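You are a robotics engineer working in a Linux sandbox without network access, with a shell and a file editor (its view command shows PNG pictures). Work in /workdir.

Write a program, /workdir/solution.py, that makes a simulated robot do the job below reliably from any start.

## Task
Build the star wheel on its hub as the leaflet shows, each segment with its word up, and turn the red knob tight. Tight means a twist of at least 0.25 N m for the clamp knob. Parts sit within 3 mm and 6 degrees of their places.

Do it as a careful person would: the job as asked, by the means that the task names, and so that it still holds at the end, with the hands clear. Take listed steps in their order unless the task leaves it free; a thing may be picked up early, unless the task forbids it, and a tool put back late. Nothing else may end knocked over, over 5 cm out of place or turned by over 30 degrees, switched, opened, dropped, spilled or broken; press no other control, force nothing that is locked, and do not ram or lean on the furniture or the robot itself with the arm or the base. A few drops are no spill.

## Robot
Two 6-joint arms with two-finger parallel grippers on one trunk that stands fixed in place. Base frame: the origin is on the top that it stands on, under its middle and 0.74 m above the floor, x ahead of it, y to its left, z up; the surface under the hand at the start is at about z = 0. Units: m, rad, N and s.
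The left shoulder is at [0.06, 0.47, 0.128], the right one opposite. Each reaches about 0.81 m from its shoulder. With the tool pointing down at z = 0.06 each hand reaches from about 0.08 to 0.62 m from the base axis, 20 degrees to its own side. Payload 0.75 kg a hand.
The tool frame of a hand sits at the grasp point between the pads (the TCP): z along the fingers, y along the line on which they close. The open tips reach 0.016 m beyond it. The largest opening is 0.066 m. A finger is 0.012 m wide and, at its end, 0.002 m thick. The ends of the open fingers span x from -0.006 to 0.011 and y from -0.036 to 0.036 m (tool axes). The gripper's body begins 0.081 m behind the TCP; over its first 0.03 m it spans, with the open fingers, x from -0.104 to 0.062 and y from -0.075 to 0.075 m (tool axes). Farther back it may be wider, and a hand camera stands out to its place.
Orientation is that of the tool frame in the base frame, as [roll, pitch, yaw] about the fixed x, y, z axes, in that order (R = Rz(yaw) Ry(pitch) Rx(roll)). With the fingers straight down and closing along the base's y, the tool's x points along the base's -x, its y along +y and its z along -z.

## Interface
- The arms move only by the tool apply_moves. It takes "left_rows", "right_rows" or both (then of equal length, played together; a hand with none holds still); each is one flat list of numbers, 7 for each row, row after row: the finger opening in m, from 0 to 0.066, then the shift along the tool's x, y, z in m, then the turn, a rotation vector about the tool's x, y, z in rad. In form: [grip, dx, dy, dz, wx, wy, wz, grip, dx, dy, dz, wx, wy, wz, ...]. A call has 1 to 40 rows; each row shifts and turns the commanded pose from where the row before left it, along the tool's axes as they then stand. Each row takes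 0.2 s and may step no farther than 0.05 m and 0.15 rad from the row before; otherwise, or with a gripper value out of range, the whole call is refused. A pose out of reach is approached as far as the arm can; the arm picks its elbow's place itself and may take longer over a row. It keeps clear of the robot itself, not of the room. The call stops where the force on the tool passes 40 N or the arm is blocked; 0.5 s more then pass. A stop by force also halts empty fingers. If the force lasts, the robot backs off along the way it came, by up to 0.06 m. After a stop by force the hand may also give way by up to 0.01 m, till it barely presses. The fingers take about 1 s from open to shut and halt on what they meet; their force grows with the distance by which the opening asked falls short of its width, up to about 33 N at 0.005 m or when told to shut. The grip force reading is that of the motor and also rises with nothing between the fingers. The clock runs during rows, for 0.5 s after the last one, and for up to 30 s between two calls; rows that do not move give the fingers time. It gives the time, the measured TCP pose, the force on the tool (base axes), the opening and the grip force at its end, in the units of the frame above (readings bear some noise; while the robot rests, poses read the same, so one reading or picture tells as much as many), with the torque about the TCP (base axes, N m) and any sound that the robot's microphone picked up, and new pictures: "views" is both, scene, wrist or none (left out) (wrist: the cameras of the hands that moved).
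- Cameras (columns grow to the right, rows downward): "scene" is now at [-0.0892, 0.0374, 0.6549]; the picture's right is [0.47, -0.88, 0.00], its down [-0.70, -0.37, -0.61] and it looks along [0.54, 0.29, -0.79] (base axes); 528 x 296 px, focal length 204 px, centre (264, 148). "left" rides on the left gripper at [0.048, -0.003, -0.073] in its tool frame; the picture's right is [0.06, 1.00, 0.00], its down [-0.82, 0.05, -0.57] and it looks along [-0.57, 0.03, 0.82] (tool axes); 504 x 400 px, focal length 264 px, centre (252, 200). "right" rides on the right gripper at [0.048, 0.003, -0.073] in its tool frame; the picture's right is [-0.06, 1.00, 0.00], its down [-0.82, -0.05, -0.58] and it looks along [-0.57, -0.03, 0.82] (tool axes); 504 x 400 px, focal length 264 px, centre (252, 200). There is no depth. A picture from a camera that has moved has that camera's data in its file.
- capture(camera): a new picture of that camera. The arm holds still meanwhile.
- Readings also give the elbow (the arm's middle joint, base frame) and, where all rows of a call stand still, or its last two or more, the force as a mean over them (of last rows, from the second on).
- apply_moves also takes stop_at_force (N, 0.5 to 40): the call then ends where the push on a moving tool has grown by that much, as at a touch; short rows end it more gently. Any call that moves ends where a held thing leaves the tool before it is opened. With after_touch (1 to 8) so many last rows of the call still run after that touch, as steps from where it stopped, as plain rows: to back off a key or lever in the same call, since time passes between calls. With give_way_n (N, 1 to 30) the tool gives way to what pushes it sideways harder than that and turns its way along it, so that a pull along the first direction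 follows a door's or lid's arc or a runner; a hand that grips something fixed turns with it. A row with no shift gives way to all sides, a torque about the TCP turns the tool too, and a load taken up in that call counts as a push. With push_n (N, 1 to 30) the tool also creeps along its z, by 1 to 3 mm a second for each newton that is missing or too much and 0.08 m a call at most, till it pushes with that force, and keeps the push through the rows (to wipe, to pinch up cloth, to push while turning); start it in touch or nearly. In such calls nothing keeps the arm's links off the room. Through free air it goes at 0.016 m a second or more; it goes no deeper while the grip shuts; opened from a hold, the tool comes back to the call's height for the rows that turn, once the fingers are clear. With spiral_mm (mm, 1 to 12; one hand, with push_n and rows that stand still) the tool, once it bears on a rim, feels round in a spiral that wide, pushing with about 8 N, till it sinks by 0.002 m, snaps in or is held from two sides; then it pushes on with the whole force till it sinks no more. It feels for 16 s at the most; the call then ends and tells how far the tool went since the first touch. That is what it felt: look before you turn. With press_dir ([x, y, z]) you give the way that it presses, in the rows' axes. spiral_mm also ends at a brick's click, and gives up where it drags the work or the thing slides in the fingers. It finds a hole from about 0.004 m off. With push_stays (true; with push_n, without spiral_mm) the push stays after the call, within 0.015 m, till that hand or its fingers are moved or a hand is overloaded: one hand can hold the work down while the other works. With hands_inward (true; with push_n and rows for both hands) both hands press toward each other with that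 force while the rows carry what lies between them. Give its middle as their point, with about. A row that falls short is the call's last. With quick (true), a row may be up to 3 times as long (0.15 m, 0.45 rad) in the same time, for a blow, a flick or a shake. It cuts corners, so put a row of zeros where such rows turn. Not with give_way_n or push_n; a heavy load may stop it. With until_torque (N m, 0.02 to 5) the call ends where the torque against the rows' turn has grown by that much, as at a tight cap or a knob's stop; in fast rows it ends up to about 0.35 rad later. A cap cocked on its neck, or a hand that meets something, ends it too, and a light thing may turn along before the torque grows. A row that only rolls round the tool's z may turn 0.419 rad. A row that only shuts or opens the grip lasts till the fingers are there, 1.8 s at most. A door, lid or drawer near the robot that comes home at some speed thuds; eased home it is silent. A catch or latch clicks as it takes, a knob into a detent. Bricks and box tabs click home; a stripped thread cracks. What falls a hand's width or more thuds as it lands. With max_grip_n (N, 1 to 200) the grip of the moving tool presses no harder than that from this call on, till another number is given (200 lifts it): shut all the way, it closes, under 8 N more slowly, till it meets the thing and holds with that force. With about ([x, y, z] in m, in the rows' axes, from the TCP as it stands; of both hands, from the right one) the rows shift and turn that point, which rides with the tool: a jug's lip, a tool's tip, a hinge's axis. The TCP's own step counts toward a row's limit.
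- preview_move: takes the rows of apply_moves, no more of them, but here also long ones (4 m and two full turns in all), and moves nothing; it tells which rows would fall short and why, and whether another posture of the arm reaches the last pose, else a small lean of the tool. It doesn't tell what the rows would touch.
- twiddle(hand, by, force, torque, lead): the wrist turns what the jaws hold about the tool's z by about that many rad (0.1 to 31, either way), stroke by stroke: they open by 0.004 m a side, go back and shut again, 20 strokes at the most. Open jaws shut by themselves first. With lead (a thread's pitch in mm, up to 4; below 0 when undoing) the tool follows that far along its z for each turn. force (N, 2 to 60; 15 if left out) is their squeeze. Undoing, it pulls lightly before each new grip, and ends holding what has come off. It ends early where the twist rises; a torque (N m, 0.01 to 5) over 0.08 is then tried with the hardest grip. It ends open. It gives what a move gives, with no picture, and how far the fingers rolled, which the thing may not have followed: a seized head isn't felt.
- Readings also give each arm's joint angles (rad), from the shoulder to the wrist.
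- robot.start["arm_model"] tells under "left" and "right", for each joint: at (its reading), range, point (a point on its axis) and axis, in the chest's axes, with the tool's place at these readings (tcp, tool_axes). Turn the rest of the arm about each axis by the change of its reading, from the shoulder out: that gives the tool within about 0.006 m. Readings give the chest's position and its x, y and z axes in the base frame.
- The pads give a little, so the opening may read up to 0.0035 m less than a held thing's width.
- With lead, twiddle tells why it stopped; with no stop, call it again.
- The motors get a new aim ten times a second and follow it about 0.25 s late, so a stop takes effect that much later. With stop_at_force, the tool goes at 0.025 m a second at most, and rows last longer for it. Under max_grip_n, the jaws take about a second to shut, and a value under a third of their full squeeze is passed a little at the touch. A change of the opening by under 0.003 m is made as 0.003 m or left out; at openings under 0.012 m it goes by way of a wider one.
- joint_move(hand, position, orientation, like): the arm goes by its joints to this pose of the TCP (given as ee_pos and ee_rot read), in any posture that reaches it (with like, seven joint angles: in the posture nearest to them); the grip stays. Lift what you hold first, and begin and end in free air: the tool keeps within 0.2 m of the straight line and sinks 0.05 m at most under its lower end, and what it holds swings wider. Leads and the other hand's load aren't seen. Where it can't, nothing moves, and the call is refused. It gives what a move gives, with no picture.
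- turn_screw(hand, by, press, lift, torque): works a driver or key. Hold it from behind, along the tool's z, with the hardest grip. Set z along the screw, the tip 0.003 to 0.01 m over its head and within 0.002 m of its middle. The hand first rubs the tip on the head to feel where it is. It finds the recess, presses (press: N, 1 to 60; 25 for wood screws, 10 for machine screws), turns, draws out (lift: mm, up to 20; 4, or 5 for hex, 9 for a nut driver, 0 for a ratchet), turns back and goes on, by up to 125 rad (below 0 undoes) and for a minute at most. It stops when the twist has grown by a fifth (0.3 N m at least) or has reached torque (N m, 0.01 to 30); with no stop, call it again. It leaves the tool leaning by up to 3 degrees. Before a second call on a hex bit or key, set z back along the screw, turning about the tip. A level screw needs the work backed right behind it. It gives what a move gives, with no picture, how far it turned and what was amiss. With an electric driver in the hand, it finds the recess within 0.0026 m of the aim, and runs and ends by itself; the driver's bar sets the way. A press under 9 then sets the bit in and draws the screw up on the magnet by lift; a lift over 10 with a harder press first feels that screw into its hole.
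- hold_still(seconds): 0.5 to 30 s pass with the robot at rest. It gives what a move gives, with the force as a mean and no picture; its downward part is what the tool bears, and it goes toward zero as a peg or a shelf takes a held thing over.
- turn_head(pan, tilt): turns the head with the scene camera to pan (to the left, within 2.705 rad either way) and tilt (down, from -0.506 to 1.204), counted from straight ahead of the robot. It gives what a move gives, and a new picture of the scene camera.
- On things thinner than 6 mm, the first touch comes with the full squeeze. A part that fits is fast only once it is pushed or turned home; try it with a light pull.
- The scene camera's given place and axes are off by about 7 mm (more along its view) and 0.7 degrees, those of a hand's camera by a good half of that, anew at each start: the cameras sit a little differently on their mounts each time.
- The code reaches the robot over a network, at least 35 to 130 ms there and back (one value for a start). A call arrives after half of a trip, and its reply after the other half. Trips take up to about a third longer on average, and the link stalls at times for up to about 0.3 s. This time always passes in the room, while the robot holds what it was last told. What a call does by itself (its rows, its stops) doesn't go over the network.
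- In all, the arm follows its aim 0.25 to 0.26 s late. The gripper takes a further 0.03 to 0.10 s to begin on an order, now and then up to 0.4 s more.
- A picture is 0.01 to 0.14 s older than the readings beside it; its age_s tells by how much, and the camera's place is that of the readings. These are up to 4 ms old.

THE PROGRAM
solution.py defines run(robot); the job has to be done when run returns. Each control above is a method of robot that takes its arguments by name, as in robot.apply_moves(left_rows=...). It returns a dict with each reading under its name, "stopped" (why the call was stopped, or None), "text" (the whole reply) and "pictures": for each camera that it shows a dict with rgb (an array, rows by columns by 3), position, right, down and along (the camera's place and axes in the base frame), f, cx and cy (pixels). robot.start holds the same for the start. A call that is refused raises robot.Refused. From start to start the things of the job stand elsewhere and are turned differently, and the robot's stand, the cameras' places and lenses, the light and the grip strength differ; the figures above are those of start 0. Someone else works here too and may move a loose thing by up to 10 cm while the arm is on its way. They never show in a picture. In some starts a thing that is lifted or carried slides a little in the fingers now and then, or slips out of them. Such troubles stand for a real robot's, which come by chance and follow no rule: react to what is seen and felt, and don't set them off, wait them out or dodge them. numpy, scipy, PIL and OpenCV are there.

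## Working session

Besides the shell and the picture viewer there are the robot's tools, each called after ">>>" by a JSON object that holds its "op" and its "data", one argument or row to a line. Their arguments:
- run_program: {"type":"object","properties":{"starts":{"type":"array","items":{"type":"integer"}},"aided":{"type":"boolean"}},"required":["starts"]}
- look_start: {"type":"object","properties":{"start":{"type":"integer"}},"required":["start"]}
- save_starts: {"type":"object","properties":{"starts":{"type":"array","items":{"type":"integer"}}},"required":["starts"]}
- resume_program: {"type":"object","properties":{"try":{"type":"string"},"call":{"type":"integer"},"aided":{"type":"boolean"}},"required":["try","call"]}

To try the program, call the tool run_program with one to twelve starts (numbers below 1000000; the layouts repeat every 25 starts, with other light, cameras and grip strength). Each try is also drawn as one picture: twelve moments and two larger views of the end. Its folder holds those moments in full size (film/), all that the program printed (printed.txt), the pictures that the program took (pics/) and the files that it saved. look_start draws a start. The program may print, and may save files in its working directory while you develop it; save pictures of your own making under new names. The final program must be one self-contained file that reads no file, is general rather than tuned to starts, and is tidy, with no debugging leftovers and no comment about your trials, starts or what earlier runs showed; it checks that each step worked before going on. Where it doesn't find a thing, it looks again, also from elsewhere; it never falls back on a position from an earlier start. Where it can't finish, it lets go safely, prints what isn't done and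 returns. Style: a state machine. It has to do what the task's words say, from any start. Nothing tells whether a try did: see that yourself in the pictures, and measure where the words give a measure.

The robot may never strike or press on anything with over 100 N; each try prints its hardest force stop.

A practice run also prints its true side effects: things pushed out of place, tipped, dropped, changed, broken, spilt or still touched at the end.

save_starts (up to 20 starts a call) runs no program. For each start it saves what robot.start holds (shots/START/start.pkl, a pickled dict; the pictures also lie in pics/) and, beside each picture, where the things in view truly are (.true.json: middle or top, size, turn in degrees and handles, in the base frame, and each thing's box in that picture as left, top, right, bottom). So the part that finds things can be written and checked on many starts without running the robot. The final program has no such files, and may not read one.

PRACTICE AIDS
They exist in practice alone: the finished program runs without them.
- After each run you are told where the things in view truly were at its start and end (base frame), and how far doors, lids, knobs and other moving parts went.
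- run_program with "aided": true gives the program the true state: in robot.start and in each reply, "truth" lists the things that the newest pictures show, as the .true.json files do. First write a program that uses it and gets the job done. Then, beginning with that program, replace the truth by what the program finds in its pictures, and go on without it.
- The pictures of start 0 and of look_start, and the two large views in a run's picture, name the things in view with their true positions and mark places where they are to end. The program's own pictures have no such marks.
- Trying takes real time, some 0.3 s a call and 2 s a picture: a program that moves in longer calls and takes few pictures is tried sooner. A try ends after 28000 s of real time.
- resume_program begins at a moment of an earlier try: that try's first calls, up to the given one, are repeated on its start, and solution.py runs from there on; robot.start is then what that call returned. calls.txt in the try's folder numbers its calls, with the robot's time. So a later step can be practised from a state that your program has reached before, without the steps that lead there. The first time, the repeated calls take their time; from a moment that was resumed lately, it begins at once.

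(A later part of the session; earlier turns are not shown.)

```bash
cd /workdir && cat src/80_job.py
```

```text
# ---------------------------------------------------------------- the job

State = enum.Enum("State", "PREPARE CHOOSE SEARCH INSPECT CALIBRATE REACH GRASP DRAG PARK INSERT VERIFY "
                           "SCREW TIGHTEN FINISH RECOVER GIVE_UP DONE")
REST = np.array([0.0, -0.55, 1.45, 0.4, 1.9, 0.0])
FALLEN_HEIGHT = 0.155
TIGHT, ENOUGH = 0.4, 0.32
NAMES = {"hub": "hub", "green": "green segment", "spacer": "spacer", "white": "white segment", "knob": "knob"}


class Job:
    """The state machine.  Each state has a method of its name, which returns the next state."""
    MOST_STEPS, MOST_TROUBLES, MOST_SEARCHES = 300, 25, 8

    def __init__(self, robot):
        self.robot, self.survey, self.room = robot, Survey(), Room()
        self.arm, self.bench = Arm(robot, self.survey), Bench(self.survey)
        self.scene, self.hand = Scene(self.arm, self.bench, self.room), Hand(self.arm, self.bench, self.room)
        self.planner = Planner(self.hand)
        self.views = self.searches = self.troubles = 0
        self.calibrated, self.tight, self.twist = False, False, 0.0
        self.empty_spots, self.suspects, self.free_twists = [], [], []
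        self.move = self.next_place = self.origin = self.released = self.knob = None

    def run(self):
        state = State.PREPARE
        for step in itertools.count():
            if state is State.DONE:
                return
            if step > self.MOST_STEPS or self.troubles > self.MOST_TROUBLES:
                state = State.GIVE_UP
            try:
                state = getattr(self, state.name.lower())()
            except Exception as trouble:
                print(f"{state.name}: {trouble}")
                self.troubles += 1
                state = State.RECOVER

    def prepare(self):
        """Takes both arms out of the scene camera's way and finds the furniture."""
        if self.robot.start["right_ee_pos"][1] > -0.35:
            self.robot.joint_move(hand="right", position=[0.3, -0.47, 0.25], orientation=[PI, 0.0, PI])
        self.robot.turn_head(pan=0.5, tilt=0.92)
        self.scene.find_furniture(self.scene.look())
        self.hand.travel(REST)
        self.scene.find_furniture(self.scene.look())
        return State.CHOOSE

    def choose(self):
        bench, planner = self.bench, self.planner
        kind = bench.next_kind()
        if self.room.wall is None:
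            return State.PREPARE
        if any(not thing.measured for thing in bench.things):
            return State.PARK if self.hand.kind else State.INSPECT
        if not self.missing():
            self.searches, self.hand.headroom, self.suspects, self.empty_spots = 0, 0.0, [], []
        elif self.searches < self.MOST_SEARCHES:
            return State.SEARCH
        if self.hand.kind:
            due = self.hand.kind == kind and self.next_place is None and bench.hub
            return State.INSERT if due and planner.slot_for_load() is not None else State.PARK
        self.hand.headroom = 0.0
        if bench.hub is None:
            return State.GIVE_UP
        if not self.calibrated:
            return State.CALIBRATE
        if self.released:
            return State.VERIFY
        if kind is None:
            return State.FINISH if self.tight else State.SCREW
        self.move = planner.next_move(kind)
        return State.REACH if self.move.thing else State.GIVE_UP

    # ------------------------------------------------------------ finding things

    def missing(self):
        lacking = {kind: self.bench.count_missing(kind) - (kind == self.hand.kind) for kind in NEEDED}
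        if self.released:
            lacking[self.released[0]] -= 1
        return {kind: count for kind, count in lacking.items() if count > 0}

    def search(self):
        """Looks for missing things: by the scene camera, and by turns from above with the hand camera."""
        self.searches += 1
        if self.searches % 4 == 0:
            self.empty_spots.clear()
        self.hand.rise(SAFE_HEIGHT)
        self.hand.travel(REST)
        if self.note_spots(self.scene.look()):
            return State.CHOOSE
        if self.hand.kind:
            return State.PARK
        for turn, bearing in itertools.product((0, 2.4, -2.4), (-0.2, -0.7, -1.2)):
            tool = hand_pose((*(SHOULDER[:2] + polar(0.3, bearing)), 0.22), bearing + turn, 0.15)
            if self.hand.fits(tool, 0.022):
                self.hand.go(tool)
                if self.note_spots(self.arm.look()):
                    break
        return State.CHOOSE

    def note_spots(self, view):
        known = len(self.bench.things)
        kinds = ["hub"] if self.bench.seated and "hub" in self.missing() else list(self.missing())
        for kind, xy in self.scene.spots(view, kinds, self.suspects):
            ruled_out = any(kind == other and length(xy - spot) < 0.025 for other, spot in self.empty_spots)
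            if kind in self.missing() and not ruled_out:
                self.bench.add_spot(kind, xy)
        return len(self.bench.things) > known

    def study(self, thing, slanting=False):
        """Measures a thing and those round it, each time from another side, which also calibrates the arm."""
        self.views += 1
        yaw = heading(self.bench.centre(thing) - SHOULDER) + (-1, 0, 1)[self.views % 3] * (1.9 if slanting else 1.3)
        like = hand_pose((0, 0, 0), yaw, 0.25 * (self.views % 2) * (not slanting))
        aims = Hand.SLANTING_AIMS if slanting else Hand.AIMS if thing.measured else Hand.ROUGH_AIMS
        found, view = self.hand.look_at(thing, like, aims)
        for other in self.bench.things:
            if other is not thing:
                self.bench.observe(view, other, self.hand.carried(self.arm.tool))
        return found, view

    def in_doubt(self, thing):
        """A single thing that was lost and turns up at the same place may lie a little tilted."""
        return not thing.measured or (len(self.bench.members(thing)) == 1 and self.bench.recognise(thing))

    def inspect(self):
        """Measures a thing that is known only roughly, upright or not, or forgets it if it isn't there."""
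        bench = self.bench
        thing = min((thing for thing in bench.things if not thing.measured),
                    key=lambda thing: (thing.kind != "green", -bench.centre(thing)[1]))
        xy, views = bench.centre(thing)[:2], []
        try:
            while self.in_doubt(thing) and len(views) < 5:
                views.append(self.study(thing, slanting=len(views) >= 2)[1])
            if self.in_doubt(thing) and len(bench.members(thing)) == 1:
                for view in views:
                    view.camera = self.survey.tool(view.joints) @ self.survey.mount()
                T = Finder(thing.kind, views[1:], bench.bodies(thing), self.room).locate(xy)
                if T is not None:
                    bench.set_place(thing, T)
                    for view in views:
                        bench.read_word(view, thing)
        finally:
            if not thing.measured or bench.is_double(thing):
                bench.things.remove(thing)
                self.empty_spots.append((thing.kind, xy))
        if thing in bench.things:
            bench.recognise(thing)
            if bench.hub and bench.slot_of(thing) is not None:
                self.released = (thing.kind, bench.slot_of(thing))
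                bench.things.remove(thing)
        return State.CHOOSE

    def calibrate(self):
        """Looks at the hub from more sides, till the hand camera's seat is known well."""
        for count in range(8):
            if count >= 3 and np.diag(self.survey.covariance)[12:15].max() < 0.0008 ** 2:
                break
            if self.study(self.bench.hub)[0] is False:
                return self.lose(self.bench.hub)
        self.hand.travel(REST)
        self.scene.align(self.scene.look())
        self.calibrated, self.searches, self.empty_spots = True, 0, []
        return State.CHOOSE

    def lose(self, *things):
        for thing in things:
            print(f"The {NAMES[thing.kind]} is no longer where it was.")
            self.suspects.append((thing.kind, self.bench.centre(thing)[:2]))
            self.hand.headroom = max(self.hand.headroom, heights_of(thing.kind, self.bench.place(thing)).max() + 0.03)
            self.bench.lose(thing)
        self.hand.rise(SAFE_HEIGHT)
        return State.CHOOSE

    def suspect_fall(self, kind, xy):
        """A part may lie anywhere round a point now, also on top of the hub."""
        self.suspects += [(kind, xy)] + [(kind, self.bench.centre(hub)[:2]) for hub in self.bench.of_kind("hub")]
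        self.hand.headroom = FALLEN_HEIGHT

    # ------------------------------------------------------------ carrying things

    def reach(self):
        """Brings the fingers just above a thing, and measures it anew on the way."""
        (_, thing, grip, _), arm, bench, hand = self.move, self.arm, self.bench, self.hand
        thing.tried.append(grip)
        arm.grip, planned = OPEN, bench.place(thing)
        if hand.look_at(thing, grip.on(planned))[0] is False:
            return self.lose(thing)
        vanished = [other for other in self.scene.vanished() if not other.overlooked]
        if vanished:
            return self.lose(*vanished)
        T = bench.place(thing)
        if abs(T[2, 2] - planned[2, 2]) > 0.1 or not self.planner.can_take_where_it_is(thing, grip, 0.002):
            return State.CHOOSE
        above = min(heights_of(thing.kind, T).max() - apply(grip.on(T), finger_points(grip.opening))[:, 2].min(), 0.04)
        arm.grip = grip.opening
        hovers = [grip.on(T, above + back) for back in (0.028, 0.04, 0.01)]
        hand.go(max(hovers, key=lambda tool: hand.fits(tool, 0.003)))
        hand.shift(grip.on(T, above + 0.006), 0.008)
        if bench.observe(arm.look(), thing, least=0.1) is False:
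            return self.lose(thing)
        if length(to_step(inverse(grip.on(T)) @ grip.on(bench.place(thing))) / (1, 1, 1, 50, 50, 50)) > 0.005:
            hand.rise(SAFE_HEIGHT)
            return State.CHOOSE
        arm.settle(grip.on(bench.place(thing), above + 0.004), within=0.001)
        return State.GRASP if grip.width else State.DRAG

    def grasp(self):
        (_, thing, grip, place), arm, hand = self.move, self.arm, self.hand
        tool = grip.on(self.bench.place(thing))
        if hand.shift(tool, 0.004, stop_at_force=15):
            raise Trouble("the fingers met something on their way down")
        arm.settle(tool, within=0.0012, tries=3)
        hand.take(thing.kind, grip)
        self.next_place, self.origin = place, self.bench.place(thing) if thing.askew is None else place
        self.bench.things.remove(thing)
        stop = hand.lift(next((dz for dz in (0.045, 0.07, 0.095) if hand.fits(moved(arm.tool, dz=dz), 0.007)), 0.045))
        if stop:
            raise Trouble(f"lifting ended early: {stop}")
        hand.check_load(arm.look())
        return State.CHOOSE

    def drag(self):
        """Slides a thing to where the hand can take it."""
        (_, thing, grip, place), arm, hand = self.move, self.arm, self.hand
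        hand.shift(grip.on(self.bench.place(thing)), 0.002, stop_at_force=10)
        thing.askew, thing.measured, thing.fetched = None, False, True
        self.bench.renew(thing, upright_under(thing.kind, place))
        stop = hand.shift(arm.tool, bearing=8) or hand.shift(grip.on(place), 0.008, bearing=8)
        arm.relax()
        if stop or hand.lift(0.045):
            raise Trouble("dragging was stopped")
        return State.CHOOSE

    def park(self):
        """Puts down what the hand holds, where it can be taken better.  If it can't be set down upright, it is
        set down leaning that way, and looked at again."""
        hand, kind = self.hand, self.hand.kind
        near = self.origin if self.next_place is None else self.next_place
        place, tool = self.planner.place_for_load(near, self.scene.strange_places(hand.carried(self.arm.tool)))
        upright, xy = disorder(kind, place) < 0.02, middle(kind, place)[:2]
        hand.go(moved(tool, dz=0.04))
        hand.check_load(self.arm.look())
        tool = over(kind, hand.load, tool, xy)
        hand.shift(moved(tool, dz=0.006), 0.008, stop_at_force=12)
        hand.shift(tool, 0.003, stop_at_force=8)
        hand.release(hand.grip.opening if upright else OPEN)
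        self.next_place = None
        thing = self.bench.add(kind, place) if upright else self.bench.add_spot(kind, xy)
        thing.measured, thing.fetched = upright, True
        hand.lift(0.05)
        return State.CHOOSE

    # ------------------------------------------------------------ putting parts on the hub

    def insert(self):
        bench, hand, kind = self.bench, self.hand, self.hand.kind
        fitting = Fitting(hand, self.planner.slot_for_load())
        found, view = hand.look_at(bench.hub, fitting.tool(0.1))
        hand.check_load(view)
        if found is False:
            return self.lose(bench.hub)
        fitting.slot = self.planner.slot_for_load()
        if fitting.slot is None:
            return State.PARK
        hand.go(fitting.tool(ENTRY[kind] + HOVER))
        for offset in Fitting.OFFSETS:
            hand.shift(fitting.tool(ENTRY[kind] + 0.006), 0.008)
            view = self.arm.look()
            hand.check_load(view)
            if bench.observe(view, bench.hub, hand.carried(self.arm.tool), least=0.1) is False:
                return self.lose(bench.hub)
            if not fitting.is_near():
                hand.rise(SAFE_HEIGHT)
                return State.CHOOSE
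            self.released = (kind, fitting.slot)
            if fitting.enter(offset):
                fitting.slide_down()
                hand.release(min(OPEN, self.arm.width + SLACK[kind]))
                hand.rise(SAFE_HEIGHT)
                return State.VERIFY
        self.next_place = self.origin
        raise Trouble(f"the {NAMES[kind]} doesn't go onto the hub")

    def verify(self):
        """Checks that the part that was let go sits in its place, and presses it down if it hangs on the pins."""
        bench, (kind, slot) = self.bench, self.released
        self.arm.grip = OPEN
        bench.renew(bench.hub)
        part = [(kind, slot_pose(slot, RELEASE[kind]))]
        for turn in (0, 0.8, -0.8):
            bench.seated.append(self.released)
            try:
                found, view = self.hand.look_at(bench.hub, pose(rot_z(turn)) @ self.arm.tool, also=part)
            finally:
                bench.seated.pop()
            if not (found or bench.observe(view, bench.hub)):
                continue
            seen = bench.height_on_hub(view, kind, KNOB_TURNS if kind == "knob" else [slot])
            if seen and (kind == "knob" or seen[0] < SEAT[kind] + 0.002):
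                bench.seated.append(self.released)
                self.released = None
                return State.CHOOSE
            if seen:
                self.troubles += 1
                Fitting(self.hand, slot).press_home(kind, seen[0])
                return State.CHOOSE
        vanished = self.scene.vanished() if found is False else []
        if vanished:
            return self.lose(*vanished)
        print(f"The {NAMES[kind]} isn't on the hub.")
        self.suspect_fall(kind, bench.centre(bench.hub)[:2])
        self.troubles += 1
        self.released = None
        return State.CHOOSE

    # ------------------------------------------------------------ the knob

    def measure_knob(self):
        """The knob's height and slot on the thread; None if the hub or the knob isn't seen."""
        knob = [("knob", slot_pose(0, KNOB_START))]
        for turn in (0, 0.8, -0.8):
            yaw = heading(self.bench.centre(self.bench.hub) - SHOULDER) + turn
            self.bench.renew(self.bench.hub)
            found, view = self.hand.look_at(self.bench.hub, hand_pose((0, 0, 0), yaw), also=knob)
            seen = found and self.bench.height_on_hub(view, "knob", KNOB_TURNS)
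            if seen:
                return seen
        if not found:
            self.lose(self.bench.hub)
        else:
            self.bench.seated.pop()
            self.suspect_fall("knob", self.bench.centre(self.bench.hub)[:2])
        return None

    def screw(self):
        """Turns the knob down its thread, stroke by stroke, till the twist rises."""
        bench, seen = self.bench, self.measure_knob()
        if seen is None:
            return State.CHOOSE
        self.knob, planned = KnobTurner(self.hand, *seen), bench.centre(bench.hub)
        self.knob.hover()
        if bench.observe(self.arm.look(), bench.hub, least=0.1) is False and not bench.hub.overlooked:
            return self.lose(bench.hub)
        if length(bench.centre(bench.hub) - planned) > 0.006:
            return State.CHOOSE
        self.knob.descend()
        for _ in range(KnobTurner.MOST_STROKES):
            self.knob.grasp()
            stopped = self.knob.stroke()
            twist = None if stopped else self.arm.twist()
            if stopped or twist > self.friction() + 0.2:
                return State.TIGHTEN
            self.free_twists.append(twist)
        raise Trouble("the knob doesn't get tight")

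    def friction(self):
        """What the wrist's own friction adds to the twist."""
        return float(np.clip(np.median(self.free_twists), 0, 0.2)) if self.free_twists else 0.08

    def tighten(self):
        """Bears down, so that the hub stays put on the mat, and turns on in small steps."""
        self.knob.grasp()
        twists = []
        for _ in range(30):
            self.arm.roll(0.04)
            twists.append(self.arm.twist() - self.friction())
            if twists[-1] > TIGHT or (len(twists) > 5 and min(twists[-5:]) > ENOUGH):
                self.tight, self.twist = True, twists[-1]
                break
        self.knob.let_go()
        self.hand.rise(SAFE_HEIGHT + 0.01)
        self.troubles += not self.tight
        return State.CHOOSE

    def finish(self):
        """Checks that the knob is down on the wheel, and takes the hand away."""
        seen = self.measure_knob()
        if seen is None:
            return State.CHOOSE
        if seen[0] > SEAT["knob"] + 0.002:
            self.tight = False
            raise Trouble("the knob isn't down on the wheel")
        self.hand.travel(REST)
        print(f"The star wheel is built and its knob is tight ({self.twist:.2f} N m).")
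        return State.DONE

    # ------------------------------------------------------------ when things go wrong

    def recover(self):
        """Finds out whether the hand still holds its part, and takes it up into the open."""
        arm, hand = self.arm, self.hand
        if "out of reach" in arm.reply["text"]:
            self.room.guard = min(self.room.guard + 0.005, 0.02)
        arm.read(self.robot.hold_still(seconds=1.0))
        arm.relax()
        if hand.holds():
            self.released = None
        elif arm.grip == 0:
            if hand.kind:
                self.suspect_fall(hand.kind, middle(hand.kind, arm.tool @ hand.load)[:2])
            self.next_place = None
            hand.release(min(OPEN, max(arm.width + 0.01, 0.03)))
        hand.rise(max(SAFE_HEIGHT, hand.headroom))
        if hand.kind is None:
            arm.set_grip(OPEN)
        return State.CHOOSE

    def give_up(self):
        """Puts down what is held, takes the hand away and tells what isn't done."""
        steps = [self.park] * self.hand.holds() + [self.hand.put_down_here, lambda: self.hand.rise(SAFE_HEIGHT),
                                                   lambda: self.hand.travel(REST)]
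        for step in steps if self.room.wall is not None else ():
            try:
                step()
            except Exception as trouble:
                print(f"GIVE_UP: {trouble}")
        for kind in SEAT:
            if self.bench.count_seated(kind) < NEEDED[kind]:
                print(f"Not done: {NEEDED[kind] - self.bench.count_seated(kind)} x {NAMES[kind]} not on the hub.")
        if not self.tight:
            print("Not done: the knob isn't tight.")
        return State.DONE


def run(robot):
    Job(robot).run()
```

```bash
cd /workdir && ls runs/050_start11002 runs/050_start11010; grep -v "^    " runs/050_start11002/trace.txt | tail -90 | cut -c1-220
```

```text
runs/050_start11002:
calls.txt
fails.pkl
film
film.png
finds.pkl
log.pkl
pics
printed.txt
solution.py
state.pkl
trace.txt

runs/050_start11010:
calls.txt
fails.pkl
film
film.png
finds.pkl
log.pkl
pics
printed.txt
solution.py
state.pkl
trace.txt
[608] t=828 cpu=0.2 REACH 
[615] t=832 cpu=0.1 GRASP white askew [-0.003 -0.002 -1.     0.013] cost 2.21 fetch True w 0.0514 slide [-0.  0. -2.  4. -9.  1.]
[619] t=843 cpu=0.2 PARK 
[626] t=849 cpu=0.7 INSPECT K H W
[628] t=855 cpu=0.3 REACH 
[631] t=861 cpu=0.2 REACH 
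[638] t=867 cpu=0.1 GRASP white askew [-0.003 -0.001 -1.     0.013] cost 2.21 fetch True w 0.0514 slide [-0.  0. -1.  2. -8. -2.]
[644] t=878 cpu=0.2 PARK 
[651] t=881 cpu=0.6 INSPECT K H W
[653] t=885 cpu=0.2 REACH 
[656] t=891 cpu=0.2 REACH 
[663] t=895 cpu=0.1 GRASP white askew [-0.004 -0.003 -1.     0.013] cost 2.21 fetch True w 0.0514 slide [-0.  0.  0. -1. -3. -2.]
[667] t=906 cpu=0.2 PARK 
[674] t=909 cpu=0.9 INSPECT K H W
[676] t=911 cpu=0.2 REACH 
[679] t=920 cpu=0.2 REACH 
[690] t=925 cpu=0.1 GRASP white askew [-0.004 -0.002 -1.     0.013] cost 2.21 fetch True w 0.0514 slide [-0.  0. -0.  2. -5. -1.]
[695] t=936 cpu=0.2 PARK 
[702] t=942 cpu=0.6 INSPECT K H W
[704] t=948 cpu=0.3 REACH 
[707] t=953 cpu=0.2 REACH 
[714] t=958 cpu=0.0 GRASP white askew [-0.004 -0.002 -1.     0.013] cost 2.21 fetch True w 0.0 slide [ 0.  0. -0.  0.  0.  0.]
GRASP: lifting ended early: stopped in row 5 (left hand): the held thing left the tool; the commanded pose is now the measured one
[717] t=965 cpu=0.0 RECOVER 
[722] t=969 cpu=0.2 SEARCH K H w
[724] t=973 cpu=0.6 INSPECT K H W
[726] t=976 cpu=0.2 REACH 
[729] t=982 cpu=0.2 REACH 
[736] t=988 cpu=0.1 GRASP white askew [-0.004 -0.002 -1.     0.013] cost 2.21 fetch True w 0.0514 slide [-0.  0. -0.  3. -6. -2.]
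[742] t=999 cpu=0.2 PARK 
[749] t=1001 cpu=0.9 INSPECT K H W
[751] t=1004 cpu=0.2 REACH 
[754] t=1009 cpu=0.2 REACH 
[761] t=1013 cpu=0.0 GRASP white askew [-0.007 -0.003 -1.     0.013] cost 2.21 fetch True w 0.0178 slide [ 0.  0. -0.  0.  0.  0.]
GRASP: lifting ended early: stopped in row 5 (left hand): the held thing left the tool; the commanded pose is now the measured one
[764] t=1021 cpu=0.0 RECOVER 
[769] t=1024 cpu=0.2 SEARCH K H w
[771] t=1030 cpu=0.4 INSPECT K H W
[773] t=1037 cpu=0.2 REACH 
[776] t=1042 cpu=0.2 REACH 
[784] t=1047 cpu=0.1 GRASP white askew [-0.005 -0.003 -1.     0.013] cost 2.21 fetch True w 0.0518 slide [ -0.   0.  -2.  -0. -10.  -2.]
[788] t=1061 cpu=1.8 PARK 
[795] t=1064 cpu=0.5 INSPECT K H W
[797] t=1068 cpu=0.2 REACH 
[800] t=1082 cpu=0.7 REACH 
[809] t=1086 cpu=0.1 GRASP white askew [ 0.008  0.001 -1.     0.012] cost 2.04 fetch True w 0.0522 slide [ 2.  0. -1. -0.  5. -2.]
[813] t=1086 cpu=0.2 PARK 
PARK: no free way to a place
[814] t=1091 cpu=0.0 RECOVER 
[817] t=1109 cpu=0.3 PARK 
[825] t=1113 cpu=0.8 INSPECT K H W
[827] t=1119 cpu=0.3 REACH 
[830] t=1129 cpu=0.3 REACH 
[837] t=1133 cpu=0.1 GRASP white askew [ 0.    -0.002 -1.     0.012] cost 2.04 fetch True w 0.0533 slide [-1. -0.  0. -3.  7.  4.]
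[841] t=1145 cpu=0.2 PARK 
[848] t=1172 cpu=7.8 INSPECT K H W*
[858] t=1187 cpu=0.3 REACH 
[864] t=1192 cpu=0.1 GRASP white askew [ 1.    -0.005 -0.007 -0.008] cost 0.36 fetch True w 0.0533 slide [-1.  0.  1. -3. 15. -0.]
[868] t=1206 cpu=0.3 PARK 
[875] t=1207 cpu=0.5 INSPECT K H W
[877] t=1216 cpu=0.4 REACH 
[883] t=1220 cpu=0.1 GRASP white askew None cost 0.00 fetch False w 0.0514 slide [-1.  0.  2.  0. 17. -1.]
[887] t=1255 cpu=10.3 INSERT 
[912] t=1257 cpu=1.5 VERIFY 
[914] t=1266 cpu=0.5 REACH 
[921] t=1270 cpu=0.1 GRASP knob askew None cost 0.17 fetch False w 0.0403 slide [  0.  -0.  -1. -30.  -6.   1.]
DROP knob [0.169 0.4   0.132]
[925] t=1281 cpu=0.3 INSERT 
INSERT: dropped on purpose
[928] t=1287 cpu=0.0 RECOVER 
[933] t=1292 cpu=0.2 SEARCH H k
[935] t=1317 cpu=8.5 INSPECT H K*
[945] t=1317 cpu=4.8 CHOOSE 
[945] t=1335 cpu=0.3 REACH 
REACH: a move ended early: out of reach
[949] t=1339 cpu=0.0 RECOVER 
[953] t=1339 cpu=4.6 CHOOSE 
[953] t=1349 cpu=0.3 REACH 
[960] t=1354 cpu=0.1 GRASP knob askew [-0.003  0.006 -1.     0.035] cost 1.58 fetch True w 0.0562 slide [-1. -0.  0.  1.  7.  1.]
[964] t=1369 cpu=0.5 PARK 
Not done: 1 x knob not on the hub.
Not done: the knob isn't tight.
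[972] t=1377 cpu=0.1 GIVE_UP 
  note 44 apply_moves ['stopped in row 7 (left hand): the held thing left the tool; the commanded pose is now the measured one']
  note 142 apply_moves ['stopped in row 6 (left hand): the held thing left the tool; the commanded pose is now the measured one']
  note 271 apply_moves ['stopped in row 5 (left hand): the held thing left the tool; the commanded pose is now the measured one']
  note 716 apply_moves ['stopped in row 5 (left hand): the held thing left the tool; the commanded pose is now the measured one']
  note 763 apply_moves ['stopped in row 5 (left hand): the held thing left the tool; the commanded pose is now the measured one']
  note 791 apply_moves ['stopped in row 1 (left hand): the held thing left the tool; the commanded pose is now the measured one']
  note 948 apply_moves ["left hand out of reach, approached as far as the arm can: row 2 (row 2: the arm would meet the robot's body; short by 0.015 m and 0.0 rad)"]
```

```bash
cd /workdir && cat src/75_planner.py src/96_dev.py src/95_debug.py
```

```text
# ---------------------------------------------------------------- choosing grips and places

RELEASE = {"green": SEAT["green"] + 0.001, "spacer": SEAT["spacer"] + 0.012, "white": SEAT["white"] + 0.001,
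           "knob": KNOB_START}
SLACK = {"green": 0.014, "spacer": 0.008, "white": 0.014, "knob": 0.014}
HOVER = 0.025

# A thing to take and its grip; with a place, it is put down there first.
Move = collections.namedtuple("Move", "cost thing grip place")
NO_MOVE = Move(np.inf, None, None, None)


class Planner:
    """Finds grips that the arm can take at both ends of a carry, and places to put a thing in between."""
    MARGIN, DETOUR, LAST_RESORT = 0.004, 0.6, 3.0

    def __init__(self, hand):
        self.hand, self.bench, self.room = hand, hand.bench, hand.room
        self.fitting = {kind: grips(kind, True) for kind in SEAT}
        self.fetching = {kind: grips(kind, False) for kind in NEEDED}
        self.dragging = {kind: drags(kind) if kind in SEGMENTS else [] for kind in NEEDED}

    def can_take(self, T, grip, bodies, margin=MARGIN, wider=0.0):
        options = {"bodies": bodies, "opening": grip.opening + wider, "floor": False, "loaded": False}
        return all(self.hand.fits(grip.on(T, back), margin, **options) for back in (0, 0.05, 0.025))

    def can_take_where_it_is(self, thing, grip, margin=MARGIN):
        return self.can_take(self.bench.place(thing), grip, self.bench.in_the_way(thing), margin)

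    def can_seat(self, kind, hub, slot, tool, turns=(0,)):
        """Whether a part can go into a slot, with the tool at the given pose in the part's frame."""
        wheel, loose = placed(hub, self.bench.members_of("hub")), self.bench.bodies(self.bench.hub)
        seated = hub @ slot_pose(slot, RELEASE[kind])
        empty = {"opening": self.fitting[kind][0].width + SLACK[kind], "loaded": False}
        return all(self.hand.fits(hub @ slot_pose(slot, z) @ flat(0, 0, turn) @ tool, self.MARGIN, bodies=[], **empty)
                   for z in (RELEASE[kind], ENTRY[kind] + HOVER) for turn in turns) \
            and self.hand.fits(seated @ tool, -0.002, bodies=wheel + loose, **empty) \
            and self.room.distance(apply(seated, body_points(kind)), loose).min() > 0.002

    def seatings(self, kind, hub, slots):
        """The pairs of grip and slot that the arm can serve, the best grips first."""
        return ((grip, slot) for grip in self.fitting[kind] for slot in slots
                if self.can_seat(kind, hub, slot, grip.tool, (0.1, -0.1)))

    def can_screw(self, hub, margin):
        yaws = heading(hub[:3, 3] - SHOULDER) + np.linspace(-2.4, 2.4, 7)
        tools = (hand_pose(hub[:3, 3] + z * UP, yaw) for z in (0.135, 0.083) for yaw in yaws)
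        return all(self.hand.fits(tool, margin, bodies=[], opening=0.052, loaded=False) for tool in tools)

    def hub_serves(self, hub, margin=0.01):
        """Whether the rest of the job can be done with the hub at this pose."""
        if not self.can_screw(hub, margin):
            return False
        for kind in SEAT:
            slots = self.bench.free_slots(kind)
            for group in [slots] if kind == "knob" else [[slot] for slot in slots]:
                if self.bench.count_seated(kind) < NEEDED[kind] and not any(self.seatings(kind, hub, group)):
                    return False
        return True

    def fitting_plan(self, kind):
        """The best way to take a loose part straight onto the hub."""
        hub, best = self.bench.place(self.bench.hub), NO_MOVE
        for grip, _ in self.seatings(kind, hub, self.bench.free_slots(kind)):
            if grip.cost > best.cost:
                break
            for thing in self.bench.upright(kind):
                if thing.cost(grip) < best.cost and self.can_take_where_it_is(thing, grip):
                    best = Move(thing.cost(grip), thing, grip, None)
        return best

    def slot_for_load(self):
        kind, hub, tool = self.hand.kind, self.bench.place(self.bench.hub), inverse(self.hand.load)
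        slots = [slot for slot in self.bench.free_slots(kind) if self.can_seat(kind, hub, slot, tool)]
        rolls = [self.hand.survey.joints(hub @ slot_pose(slot, RELEASE[kind]) @ tool)[5] for slot in slots]
        return slots[np.argmin(np.abs(np.array(rolls) - self.hand.arm.q[5]))] if slots else None

    def free_places(self, kind, near, bodies, turning=True):
        """Flat poses with room round them, those closest to a pose first."""
        points, start, yaw = body_points(kind) + (0, 0, 0.001), middle(kind, near), heading(near[:, 0])
        if kind == "hub":
            points = np.vstack([points] + [at_height(arc(WHEEL_RADIUS, 0, 2 * PI, 24), z) for z in (0.022, 0.05)])
            steps, turns = np.arange(-10, 11) * 0.015, (0, 0.25, -0.25, 0.45, -0.45)
        else:
            steps, turns = np.arange(-20, 21) * 0.02, np.arange(-8, 9) * PI / 8 if turning else [0]
        shifts = np.array(list(itertools.product(steps, steps, turns)))
        xy = start[:2] + shifts[:, :2]
        reach = length(xy - SHOULDER[:2])
        usable = (reach > 0.19) & (reach < 0.52) & (xy[:, 0] > 0.1) & (xy[:, 1] > min(0.02, start[1]))
        usable[usable] = self.room.distance(at_height(xy[usable], 0.008), bodies) > 0.025
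        cost = length(shifts[:, :2]) + 0.04 * np.abs(shifts[:, 2])
        for k in np.flatnonzero(usable)[np.argsort(cost[usable])]:
            T = upright_at(kind, xy[k], yaw + shifts[k, 2])
            if self.room.distance(apply(T, points), bodies).min() > 0.012:
                yield T

    def good_places(self, kind, near, bodies, turning=True):
        """Free places from which the job can go on well."""
        if kind == "hub":
            return (T for T in self.free_places(kind, near, bodies) if self.hub_serves(T, 0.025))
        easy = list(dict.fromkeys(grip for grip, _ in itertools.islice(
            self.seatings(kind, self.bench.place(self.bench.hub), self.bench.free_slots(kind)), 8)))[:3]
        return (T for T in self.free_places(kind, near, bodies, turning)
                if any(all(self.can_take(T @ flat(0, dy, 0), grip, bodies, wider=0.006) for dy in (0.004, -0.004))
                       for grip in easy))

    def can_slide(self, kind, start, goal, bodies):
        points = apply(start, body_points(kind) + (0, 0, 0.001))
        least = min(0.004, self.room.distance(points, bodies).min() - 0.001)
        shifts = np.linspace(0, 1, 12)[:, None] * (goal - start)[:3, 3]
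        return all(self.room.distance(points + shift, bodies).min() > least for shift in shifts)

    def usable_grips(self, thing, choices, margin=MARGIN):
        """The best few grips in which the arm can take a thing where it is."""
        usable = (grip for grip in sorted(choices, key=thing.cost) if self.can_take_where_it_is(thing, grip, margin))
        return list(itertools.islice(usable, 6))

    def fetching_plan(self, thing, lifting=True, shunned=()):
        """The best way to bring a thing to a better place, by lifting or by dragging it."""
        kind, T, bodies = thing.kind, self.bench.place(thing), self.bench.bodies(thing)
        usable = self.usable_grips(thing, (self.fetching if lifting else self.dragging)[kind])
        places = self.good_places(kind, T, bodies + list(shunned), lifting)
        places = (goal for goal in places if lifting or self.can_slide(kind, T, goal, bodies))
        for place in itertools.islice(places, 60 if usable else 0):
            for grip in usable:
                if grip.cost < usable[0].cost + 0.25 and self.can_take(place, grip, bodies):
                    return Move(thing.cost(grip) + self.DETOUR * (1 + thing.fetched), thing, grip, place)
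        return NO_MOVE

    def righting_plan(self, thing):
        """The best way to pick up a thing that lies askew."""
        usable = self.usable_grips(thing, askew_grips(thing.kind, thing.askew), 0.003)
        place = upright_under(thing.kind, thing.askew)
        return next((Move(thing.cost(grip), thing, grip, place) for grip in usable), NO_MOVE)

    def freeing_plan(self, thing):
        """The best way to drag a thing that can't be taken to where it has more room."""
        kind, T, bodies = thing.kind, self.bench.place(thing), self.bench.bodies(thing)

        def merit(goal):
            room = self.room.distance(apply(goal, body_points(kind) * (1, 1, 0.5)), bodies).min()
            return min(room, 0.05) - 0.3 * abs(length(middle(kind, goal)[:2] - SHOULDER[:2]) - 0.35)

        goals = [moved(T, *polar(r, a)) for r in (0.04, 0.07) for a in line(0, 2 * PI, 16)]
        least_y = min(0.02, middle(kind, T)[1])
        goals = [goal for goal in goals if middle(kind, goal)[1] > least_y and self.can_slide(kind, T, goal, bodies)]
        goals.sort(key=merit, reverse=True)
        usable = self.usable_grips(thing, drags(kind, T))
        return next((Move(thing.cost(grip) + self.LAST_RESORT, thing, grip, goal) for goal in goals for grip in usable
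                     if self.can_take(goal, grip, bodies)), NO_MOVE)

    def clearing_plan(self, thing):
        """The best way to take the hub away from a thing that lies close to it."""
        hub, spot = self.bench.hub, self.bench.centre(thing)[:2]
        close = length(self.bench.centre(hub)[:2] - spot) < 0.12
        return self.fetching_plan(hub, shunned=[("hub", flat(*spot, 0))]) if close else NO_MOVE

    def next_move(self, kind):
        """Things that lie askew come first, then a hub that stands badly, then the parts of the kind that is due."""
        bench = self.bench
        askew = [thing for thing in bench.things if thing.askew is not None]
        for thing in sorted(askew, key=lambda thing: -bench.centre(thing)[2]):
            move = min(self.righting_plan(thing), self.freeing_plan(thing), key=lambda move: move.cost)
            if move.thing or thing is bench.hub:
                return move
        move = NO_MOVE if self.hub_serves(bench.place(bench.hub)) else self.fetching_plan(bench.hub)
        if move.cost < 3:
            return move
        moves = [self.fitting_plan(kind)]
        if moves[0].cost > self.DETOUR + 0.05:
            moves += [self.fetching_plan(thing, lifting) for thing in bench.upright(kind) for lifting in (True, False)]
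        for plan in (self.clearing_plan, self.freeing_plan):
            if not any(move.thing for move in moves):
                moves += [plan(thing) for thing in bench.upright(kind)]
        return min(moves, key=lambda move: move.cost)

    def upright_set_downs(self, near):
        """The held thing's and the tool's poses for setting it down upright: at good places, then at any."""
        hand, bodies = self.hand, self.bench.bodies()
        holds = [Grip(tool, None, hand.grip.opening, 0) for tool in (inverse(hand.load), hand.grip.tool)
                 if above_table(moved(tool, dz=0.003), hand.grip.opening) and abs(tool[2, 1]) < 0.25]
        if holds:
            good = self.good_places(hand.kind, near, bodies) if self.bench.hub or hand.kind == "hub" else ()
            free = self.free_places(hand.kind, near, bodies)
            places = itertools.chain(itertools.islice(good, 150), itertools.islice(free, 1000))
            yield from ((T, hold.on(T)) for T in places for hold in holds if self.can_take(T, hold, bodies))

    def leaning_set_downs(self, near):
        """The same for setting it down as upright as may be, with room for it to topple.  The hand leans
        sideways to the arm, where it can also lean the other way to take the thing again."""
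        hand, bodies = self.hand, self.bench.bodies()
        spots = np.vstack([SHOULDER[:2] + polar(r, np.arange(-1.4, 0.2, 0.05)) for r in np.arange(0.24, 0.47, 0.02)])
        room = self.room.distance(at_height(spots, 0.008), bodies)
        merit = np.minimum(room, EXTENT[hand.kind] + 0.04) - 0.05 * length(spots - near[:2, 3])
        spots = [spots[k] for k in np.argsort(-merit) if room[k] > 0.04 and spots[k, 1] > 0.02][:60]
        turns = (PI / 2, -PI / 2, 1.0, -1.0, 2.1, -2.1)
        for (_, *lean), turn, xy in itertools.product(leans(hand.kind, hand.load, OPEN), turns, spots):
            tool = over(hand.kind, hand.load, hand_pose((0, 0, 0), heading(xy - SHOULDER[:2]) + turn, *lean), xy)
            if self.can_take(IDENTITY, Grip(tool, None, OPEN, 0), bodies, 0.007) \
                    and self.room.distance(apply(tool @ hand.load, body_points(hand.kind)), bodies).min() > 0.015:
                yield tool @ hand.load, tool

    def place_for_load(self, near, strange):
        """Where to put down what the hand holds, away from some strange points, and the tool's pose there."""
        kind = self.hand.kind
        for T, tool in itertools.chain(self.upright_set_downs(near), self.leaning_set_downs(near)):
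            points = apply(T, body_points(kind))[:, :2]
            close = strange[length(strange - middle(kind, T)[:2]) < EXTENT[kind] + 0.01]
            if not len(close) or length(close[:, None] - points).min() > 0.01:
                return T, tool
        raise Trouble("no place to put the part down")
def latest_truth():
    for n,kw,r in LOG[::-1]:
        if r.get('truth'): return [(kind_of(t['name']),t['centre'],t['yaw'],t['tilt']) for t in r['truth'] if kind_of(t['name'])]
    return []
import builtins, copy
TRACE=open('trace.txt','w');BRIEF=[];FAILS=[];FINDS=[]
def print(*a):
    builtins.print(*a,file=TRACE,flush=True)
    s=' '.join(map(str,a))
    if not s.startswith((' ','[')): BRIEF.append(f'{len(LOG)}: {s[:95]}')
def trace(job):
    for st in State:
        name=st.name.lower()
        if hasattr(job,name):
            def g(f=getattr(job,name),st=st):
                t0=time.process_time();n0=len(LOG)
                try:
                    r=f();return r
                except Exception as e:
                    if not isinstance(e,Trouble):
                        import traceback;print('BUG',traceback.format_exc()[-600:])
                    raise
                finally:
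                    if st is not State.CHOOSE or time.process_time()-t0>1.5:
                        x=''
                        if st.name in ('GRASP','DRAG'): x=f'{job.move.thing.kind} askew {None if job.move.thing.askew is None else job.move.thing.askew[2].round(3)} cost {job.move.cost:.2f} fetch {job.move.place is not None} w {job.arm.width} slide {None if job.hand.kind is None else (to_step(job.hand.grip.tool@job.hand.load)*1000).round(0)}'
                        if st in (State.INSPECT,State.SEARCH): x=' '.join((t.kind[0].upper() if t.measured else t.kind[0])+'*'*(t.askew is not None) for t in job.bench.things)
                        if st is State.CALIBRATE: x=f'{(np.sqrt(np.diag(job.survey.covariance)[12:15])*1000).round(1)} {(job.survey.errors*1000).round(0)} doubt {job.room.doubt}'
                        print(f"[{n0}] t={job.arm.reply['clock']:.0f} cpu={time.process_time()-t0:.1f} {st.name} {x}")
            setattr(job,name,g)
    observe=job.bench.observe
    def watched(view,thing,*a,**k):
        S,B=job.survey,job.bench
        snap=(len(LOG)-1,S.errors.copy(),list(S.places),list(S.sightings),S.covariance.copy(),[dict(vars(t),tried=[]) for t in B.things],list(B.seated),B.things.index(thing),view.joints,view.free,a,k)
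        r=observe(view,thing,*a,**k)
        if r is False: FAILS.append(snap);print('    observe failed',len(FAILS)-1,len(LOG)-1,thing.kind,snap[5][snap[7]]['measured'])
        return r
    job.bench.observe=watched
    locate=Finder.locate
    def spy(self,xy):
        T=locate(self,xy);FINDS.append((self.kind,[(v.picture_index,v.camera,v.free) for v in self.views],self.bodies,xy,T));return T
    Finder.locate=spy
    look=job.arm.look
    def look2():
        v=look();v.picture_index=len(LOG)-1;return v
    job.arm.look=look2
HEALTH=collections.Counter()
def health(job):
    def wrap(owner,name,after):
        f=getattr(owner,name)
        def g(*a,**k):
            r=f(*a,**k);after(r,*a,**k);return r
        setattr(owner,name,g)
    def count(key,cond=True):
        if cond: HEALTH[key]+=1;print('    health',key,len(LOG)-1)
    wrap(Fitting,'enter',lambda r,s,o: count('reenter-'+s.kind,not r))
    wrap(Fitting,'press_home',lambda r,s,k,z: count('press'))
    wrap(Scene,'align',lambda r,s,v: (count('unaligned',s.room.doubt>0.01),count('noleaflet',s.room.leaflet is None)))
    wrap(Bench,'recognise',lambda r,s,t: count('overlooked-'+t.kind,t.overlooked))
    wrap(Bench,'height_on_hub',lambda r,s,v,k,sl: (count('unseen-'+k,r is None),print('    seen',k,r)))
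    wrap(Finder,'locate',lambda r,s,xy: count('finder-'+s.kind+('' if r is not None else '-none')))
    wrap(Hand,'shift',lambda r,s,*a,**k: count('stop',bool(r) and 'left the tool' not in r))
    wrap(Arm,'twist',lambda r,s: print('    twist',round(r,2),s.force))
    wrap(Arm,'settle',lambda r,s,*a,**k: count('unsettled',not r and 'tries' not in k))
    wrap(Bench,'is_double',lambda r,s,t: count('double',r))
DROP_RATE=0.0
def saboteur(job):
    rng=np.random.default_rng(int(abs(job.robot.start['pictures']['scene']['position'][0])*1e6)%100000+SEED)
    insert=job.insert;done=set()
    def g():
        hand,arm,bench=job.hand,job.arm,job.bench
        key=len(bench.seated)
        if key not in done and hand.kind in DROP_KINDS:
            done.add(key)
            a=middle(hand.kind,job.origin)[:2];d=lambda xy:job.room.distance(at_height(np.array([xy]),0.01))[0]
            if EDGE and d(a)<EDGE:
                way=np.array([d(a-e)-d(a+e) for e in np.eye(2)*0.002]);way/=length(way)
                for k in range(400):
                    xy=a+way*rng.uniform(0,min(0.06,d(a)))+rng.normal(size=2)*0.01
                    T=over(hand.kind,hand.load,hand_pose((0,0,0),rng.uniform(-PI,PI),rng.normal()*0.5,rng.normal()*0.3),xy)
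                    T=moved(T,dz=rng.uniform(0.04,0.12));q=job.survey.joints(T)
                    if hand.fits(T,0.012) and hand.route(q) is not None:
                        hand.go(T);w=arm.width
                        print('DROP',hand.kind,middle(hand.kind,T@hand.load).round(3))
                        arm.set_grip(min(OPEN,w+0.012));arm.set_grip(0.0)
                        raise Trouble('dropped on purpose')
            if rng.random()<DROP_RATE:
                for _ in range(200):
                    a,b=middle(hand.kind,job.origin)[:2],bench.centre(bench.hub)[:2]
                    xy=a+(b-a)*rng.uniform(0,1.0)+rng.normal(size=2)*0.015
                    T=over(hand.kind,hand.load,hand_pose((0,0,0),rng.uniform(-PI,PI),rng.normal()*0.5,rng.normal()*0.25),xy)
                    T=moved(T,dz=rng.uniform(0.05,0.17))
                    if hand.fits(T,0.022) and xy[1]>0.03: break
                hand.go(T);w=arm.width
                print('DROP',hand.kind,middle(hand.kind,T@hand.load).round(3))
                arm.set_grip(min(OPEN,w+0.012));arm.set_grip(0.0)
                raise Trouble('dropped on purpose')
        return insert()
    job.insert=g
    next_move=job.planner.next_move;shifted=set()
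    def h(kind):
        key=len(job.bench.seated)
        if key in HUB_AT and key not in shifted:
            shifted.add(key);xy=job.bench.centre(job.bench.hub)[:2]+polar(0.09,rng.uniform(0,7))
            m=job.planner.fetching_plan(job.bench.hub,shunned=[('hub',flat(*xy,0))]);print('HUB MOVE',key,m.cost,m.thing and m.place[:2,3])
            if m.thing: return m
        return next_move(kind)
    job.planner.next_move=h
SEATED=[("green",k) for k in range(3)]+[("spacer",0),("spacer",1)];HUB_AT=();EDGE=0.1;SKEW_SIZE=0;SEED=11;DROP_KINDS=SEAT
def run(robot):
    resumed='left' not in robot.start['pictures'] or 'scene' not in robot.start['pictures']
    start=robot.start
    if resumed:
        start=dict(robot.hold_still(seconds=0.5));start['pictures']={c:robot.capture(camera=c)['pictures'][c] for c in('left','scene')}
    global SKEW
    if SKEW_SIZE:
        rng=np.random.default_rng(int(abs(start['pictures']['scene']['position'][0])*1e6)%100000+SEED)
        SKEW=(rot_matrix(rng.normal(size=3)*0.012*SKEW_SIZE/1.2),rng.normal(size=3)*0.006*SKEW_SIZE)
    robot=Logged(robot);robot.start=start;job=Job(robot)
    if SKEW_SIZE:
        calibrate,find=job.calibrate,job.scene.find_furniture
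        def c():
            before=job.room.wall[1,3];r=calibrate()
            if job.calibrated:
                print('WALL',round(before,3),round(job.room.wall[1,3],3),job.room.doubt,'missing',job.missing(),'t',job.arm.reply['clock'])
                if job.room.doubt<0.01 and not job.missing(): return State.DONE
            return r
        job.calibrate=c
    job.bench.seated+=SEATED*resumed;saboteur(job);trace(job);health(job)
    try: job.run()
    finally:
        for i,(n,kw,r) in enumerate(LOG):
            e=[l for l in extra(r) if l and n!='start' and 'torque grew' not in l and 'changed by as much' not in l]
            if e: print('  note',i,n,e)
        builtins.print('drops',sum('DROP' in b for b in BRIEF),'\n'.join([b for b in BRIEF if 'DROP' not in b and 'purpose' not in b and 'left the tool' not in b[:200] and 'the held thing' not in b][-4:]),dict(HEALTH,nofit=len(FAILS),empty=len(job.empty_spots)))
        pickle.dump(LOG,open('log.pkl','wb'))
        pickle.dump(FAILS,open('fails.pkl','wb'));pickle.dump(FINDS,open('finds.pkl','wb'))
        pickle.dump((job.survey.errors,job.survey.places,job.bench.seated),open('state.pkl','wb'))

import pickle, time
np.set_printoptions(precision=4, suppress=True, linewidth=200)
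LOG = []
SKEW=None
def skew(r):
    p=r.get('pictures',{}).get('scene')
    if SKEW is not None and p:
        R,t=SKEW
        p['position']=np.array(p['position'])+t
        for k in('right','down','along'): p[k]=R@np.array(p[k])
class Logged:
    def __init__(s, robot): s._r = robot; s.start = robot.start; s.Refused = robot.Refused; LOG.append(('start', {}, robot.start))
    def __getattr__(s, name):
        f = getattr(s._r, name)
        def g(**kw):
            r = f(**kw); LOG.append((name, kw, r)); skew(r); return r
        return g
def kind_of(n):
    for k,v in(('green star','green'),('white star','white'),('spacer','spacer'),('wheel hub','hub'),('clamp','knob')):
        if k in n: return v
def truepose(t):
    k=kind_of(t['name']);y=np.radians(t['yaw']-(0 if k=='knob' else 90));off={'green':.0411,'white':.0411,'spacer':.0306}.get(k,0)
    return flat(t['centre'][0]-off*np.cos(y),t['centre'][1]-off*np.sin(y),y,t['foot_top_z'][0])
def extra(r): return [l for l in r['text'].split('\n') if not l.startswith(('clock','left_','right_','chest','head','left joints allow','right joints allow','taken','stops so'))]
```

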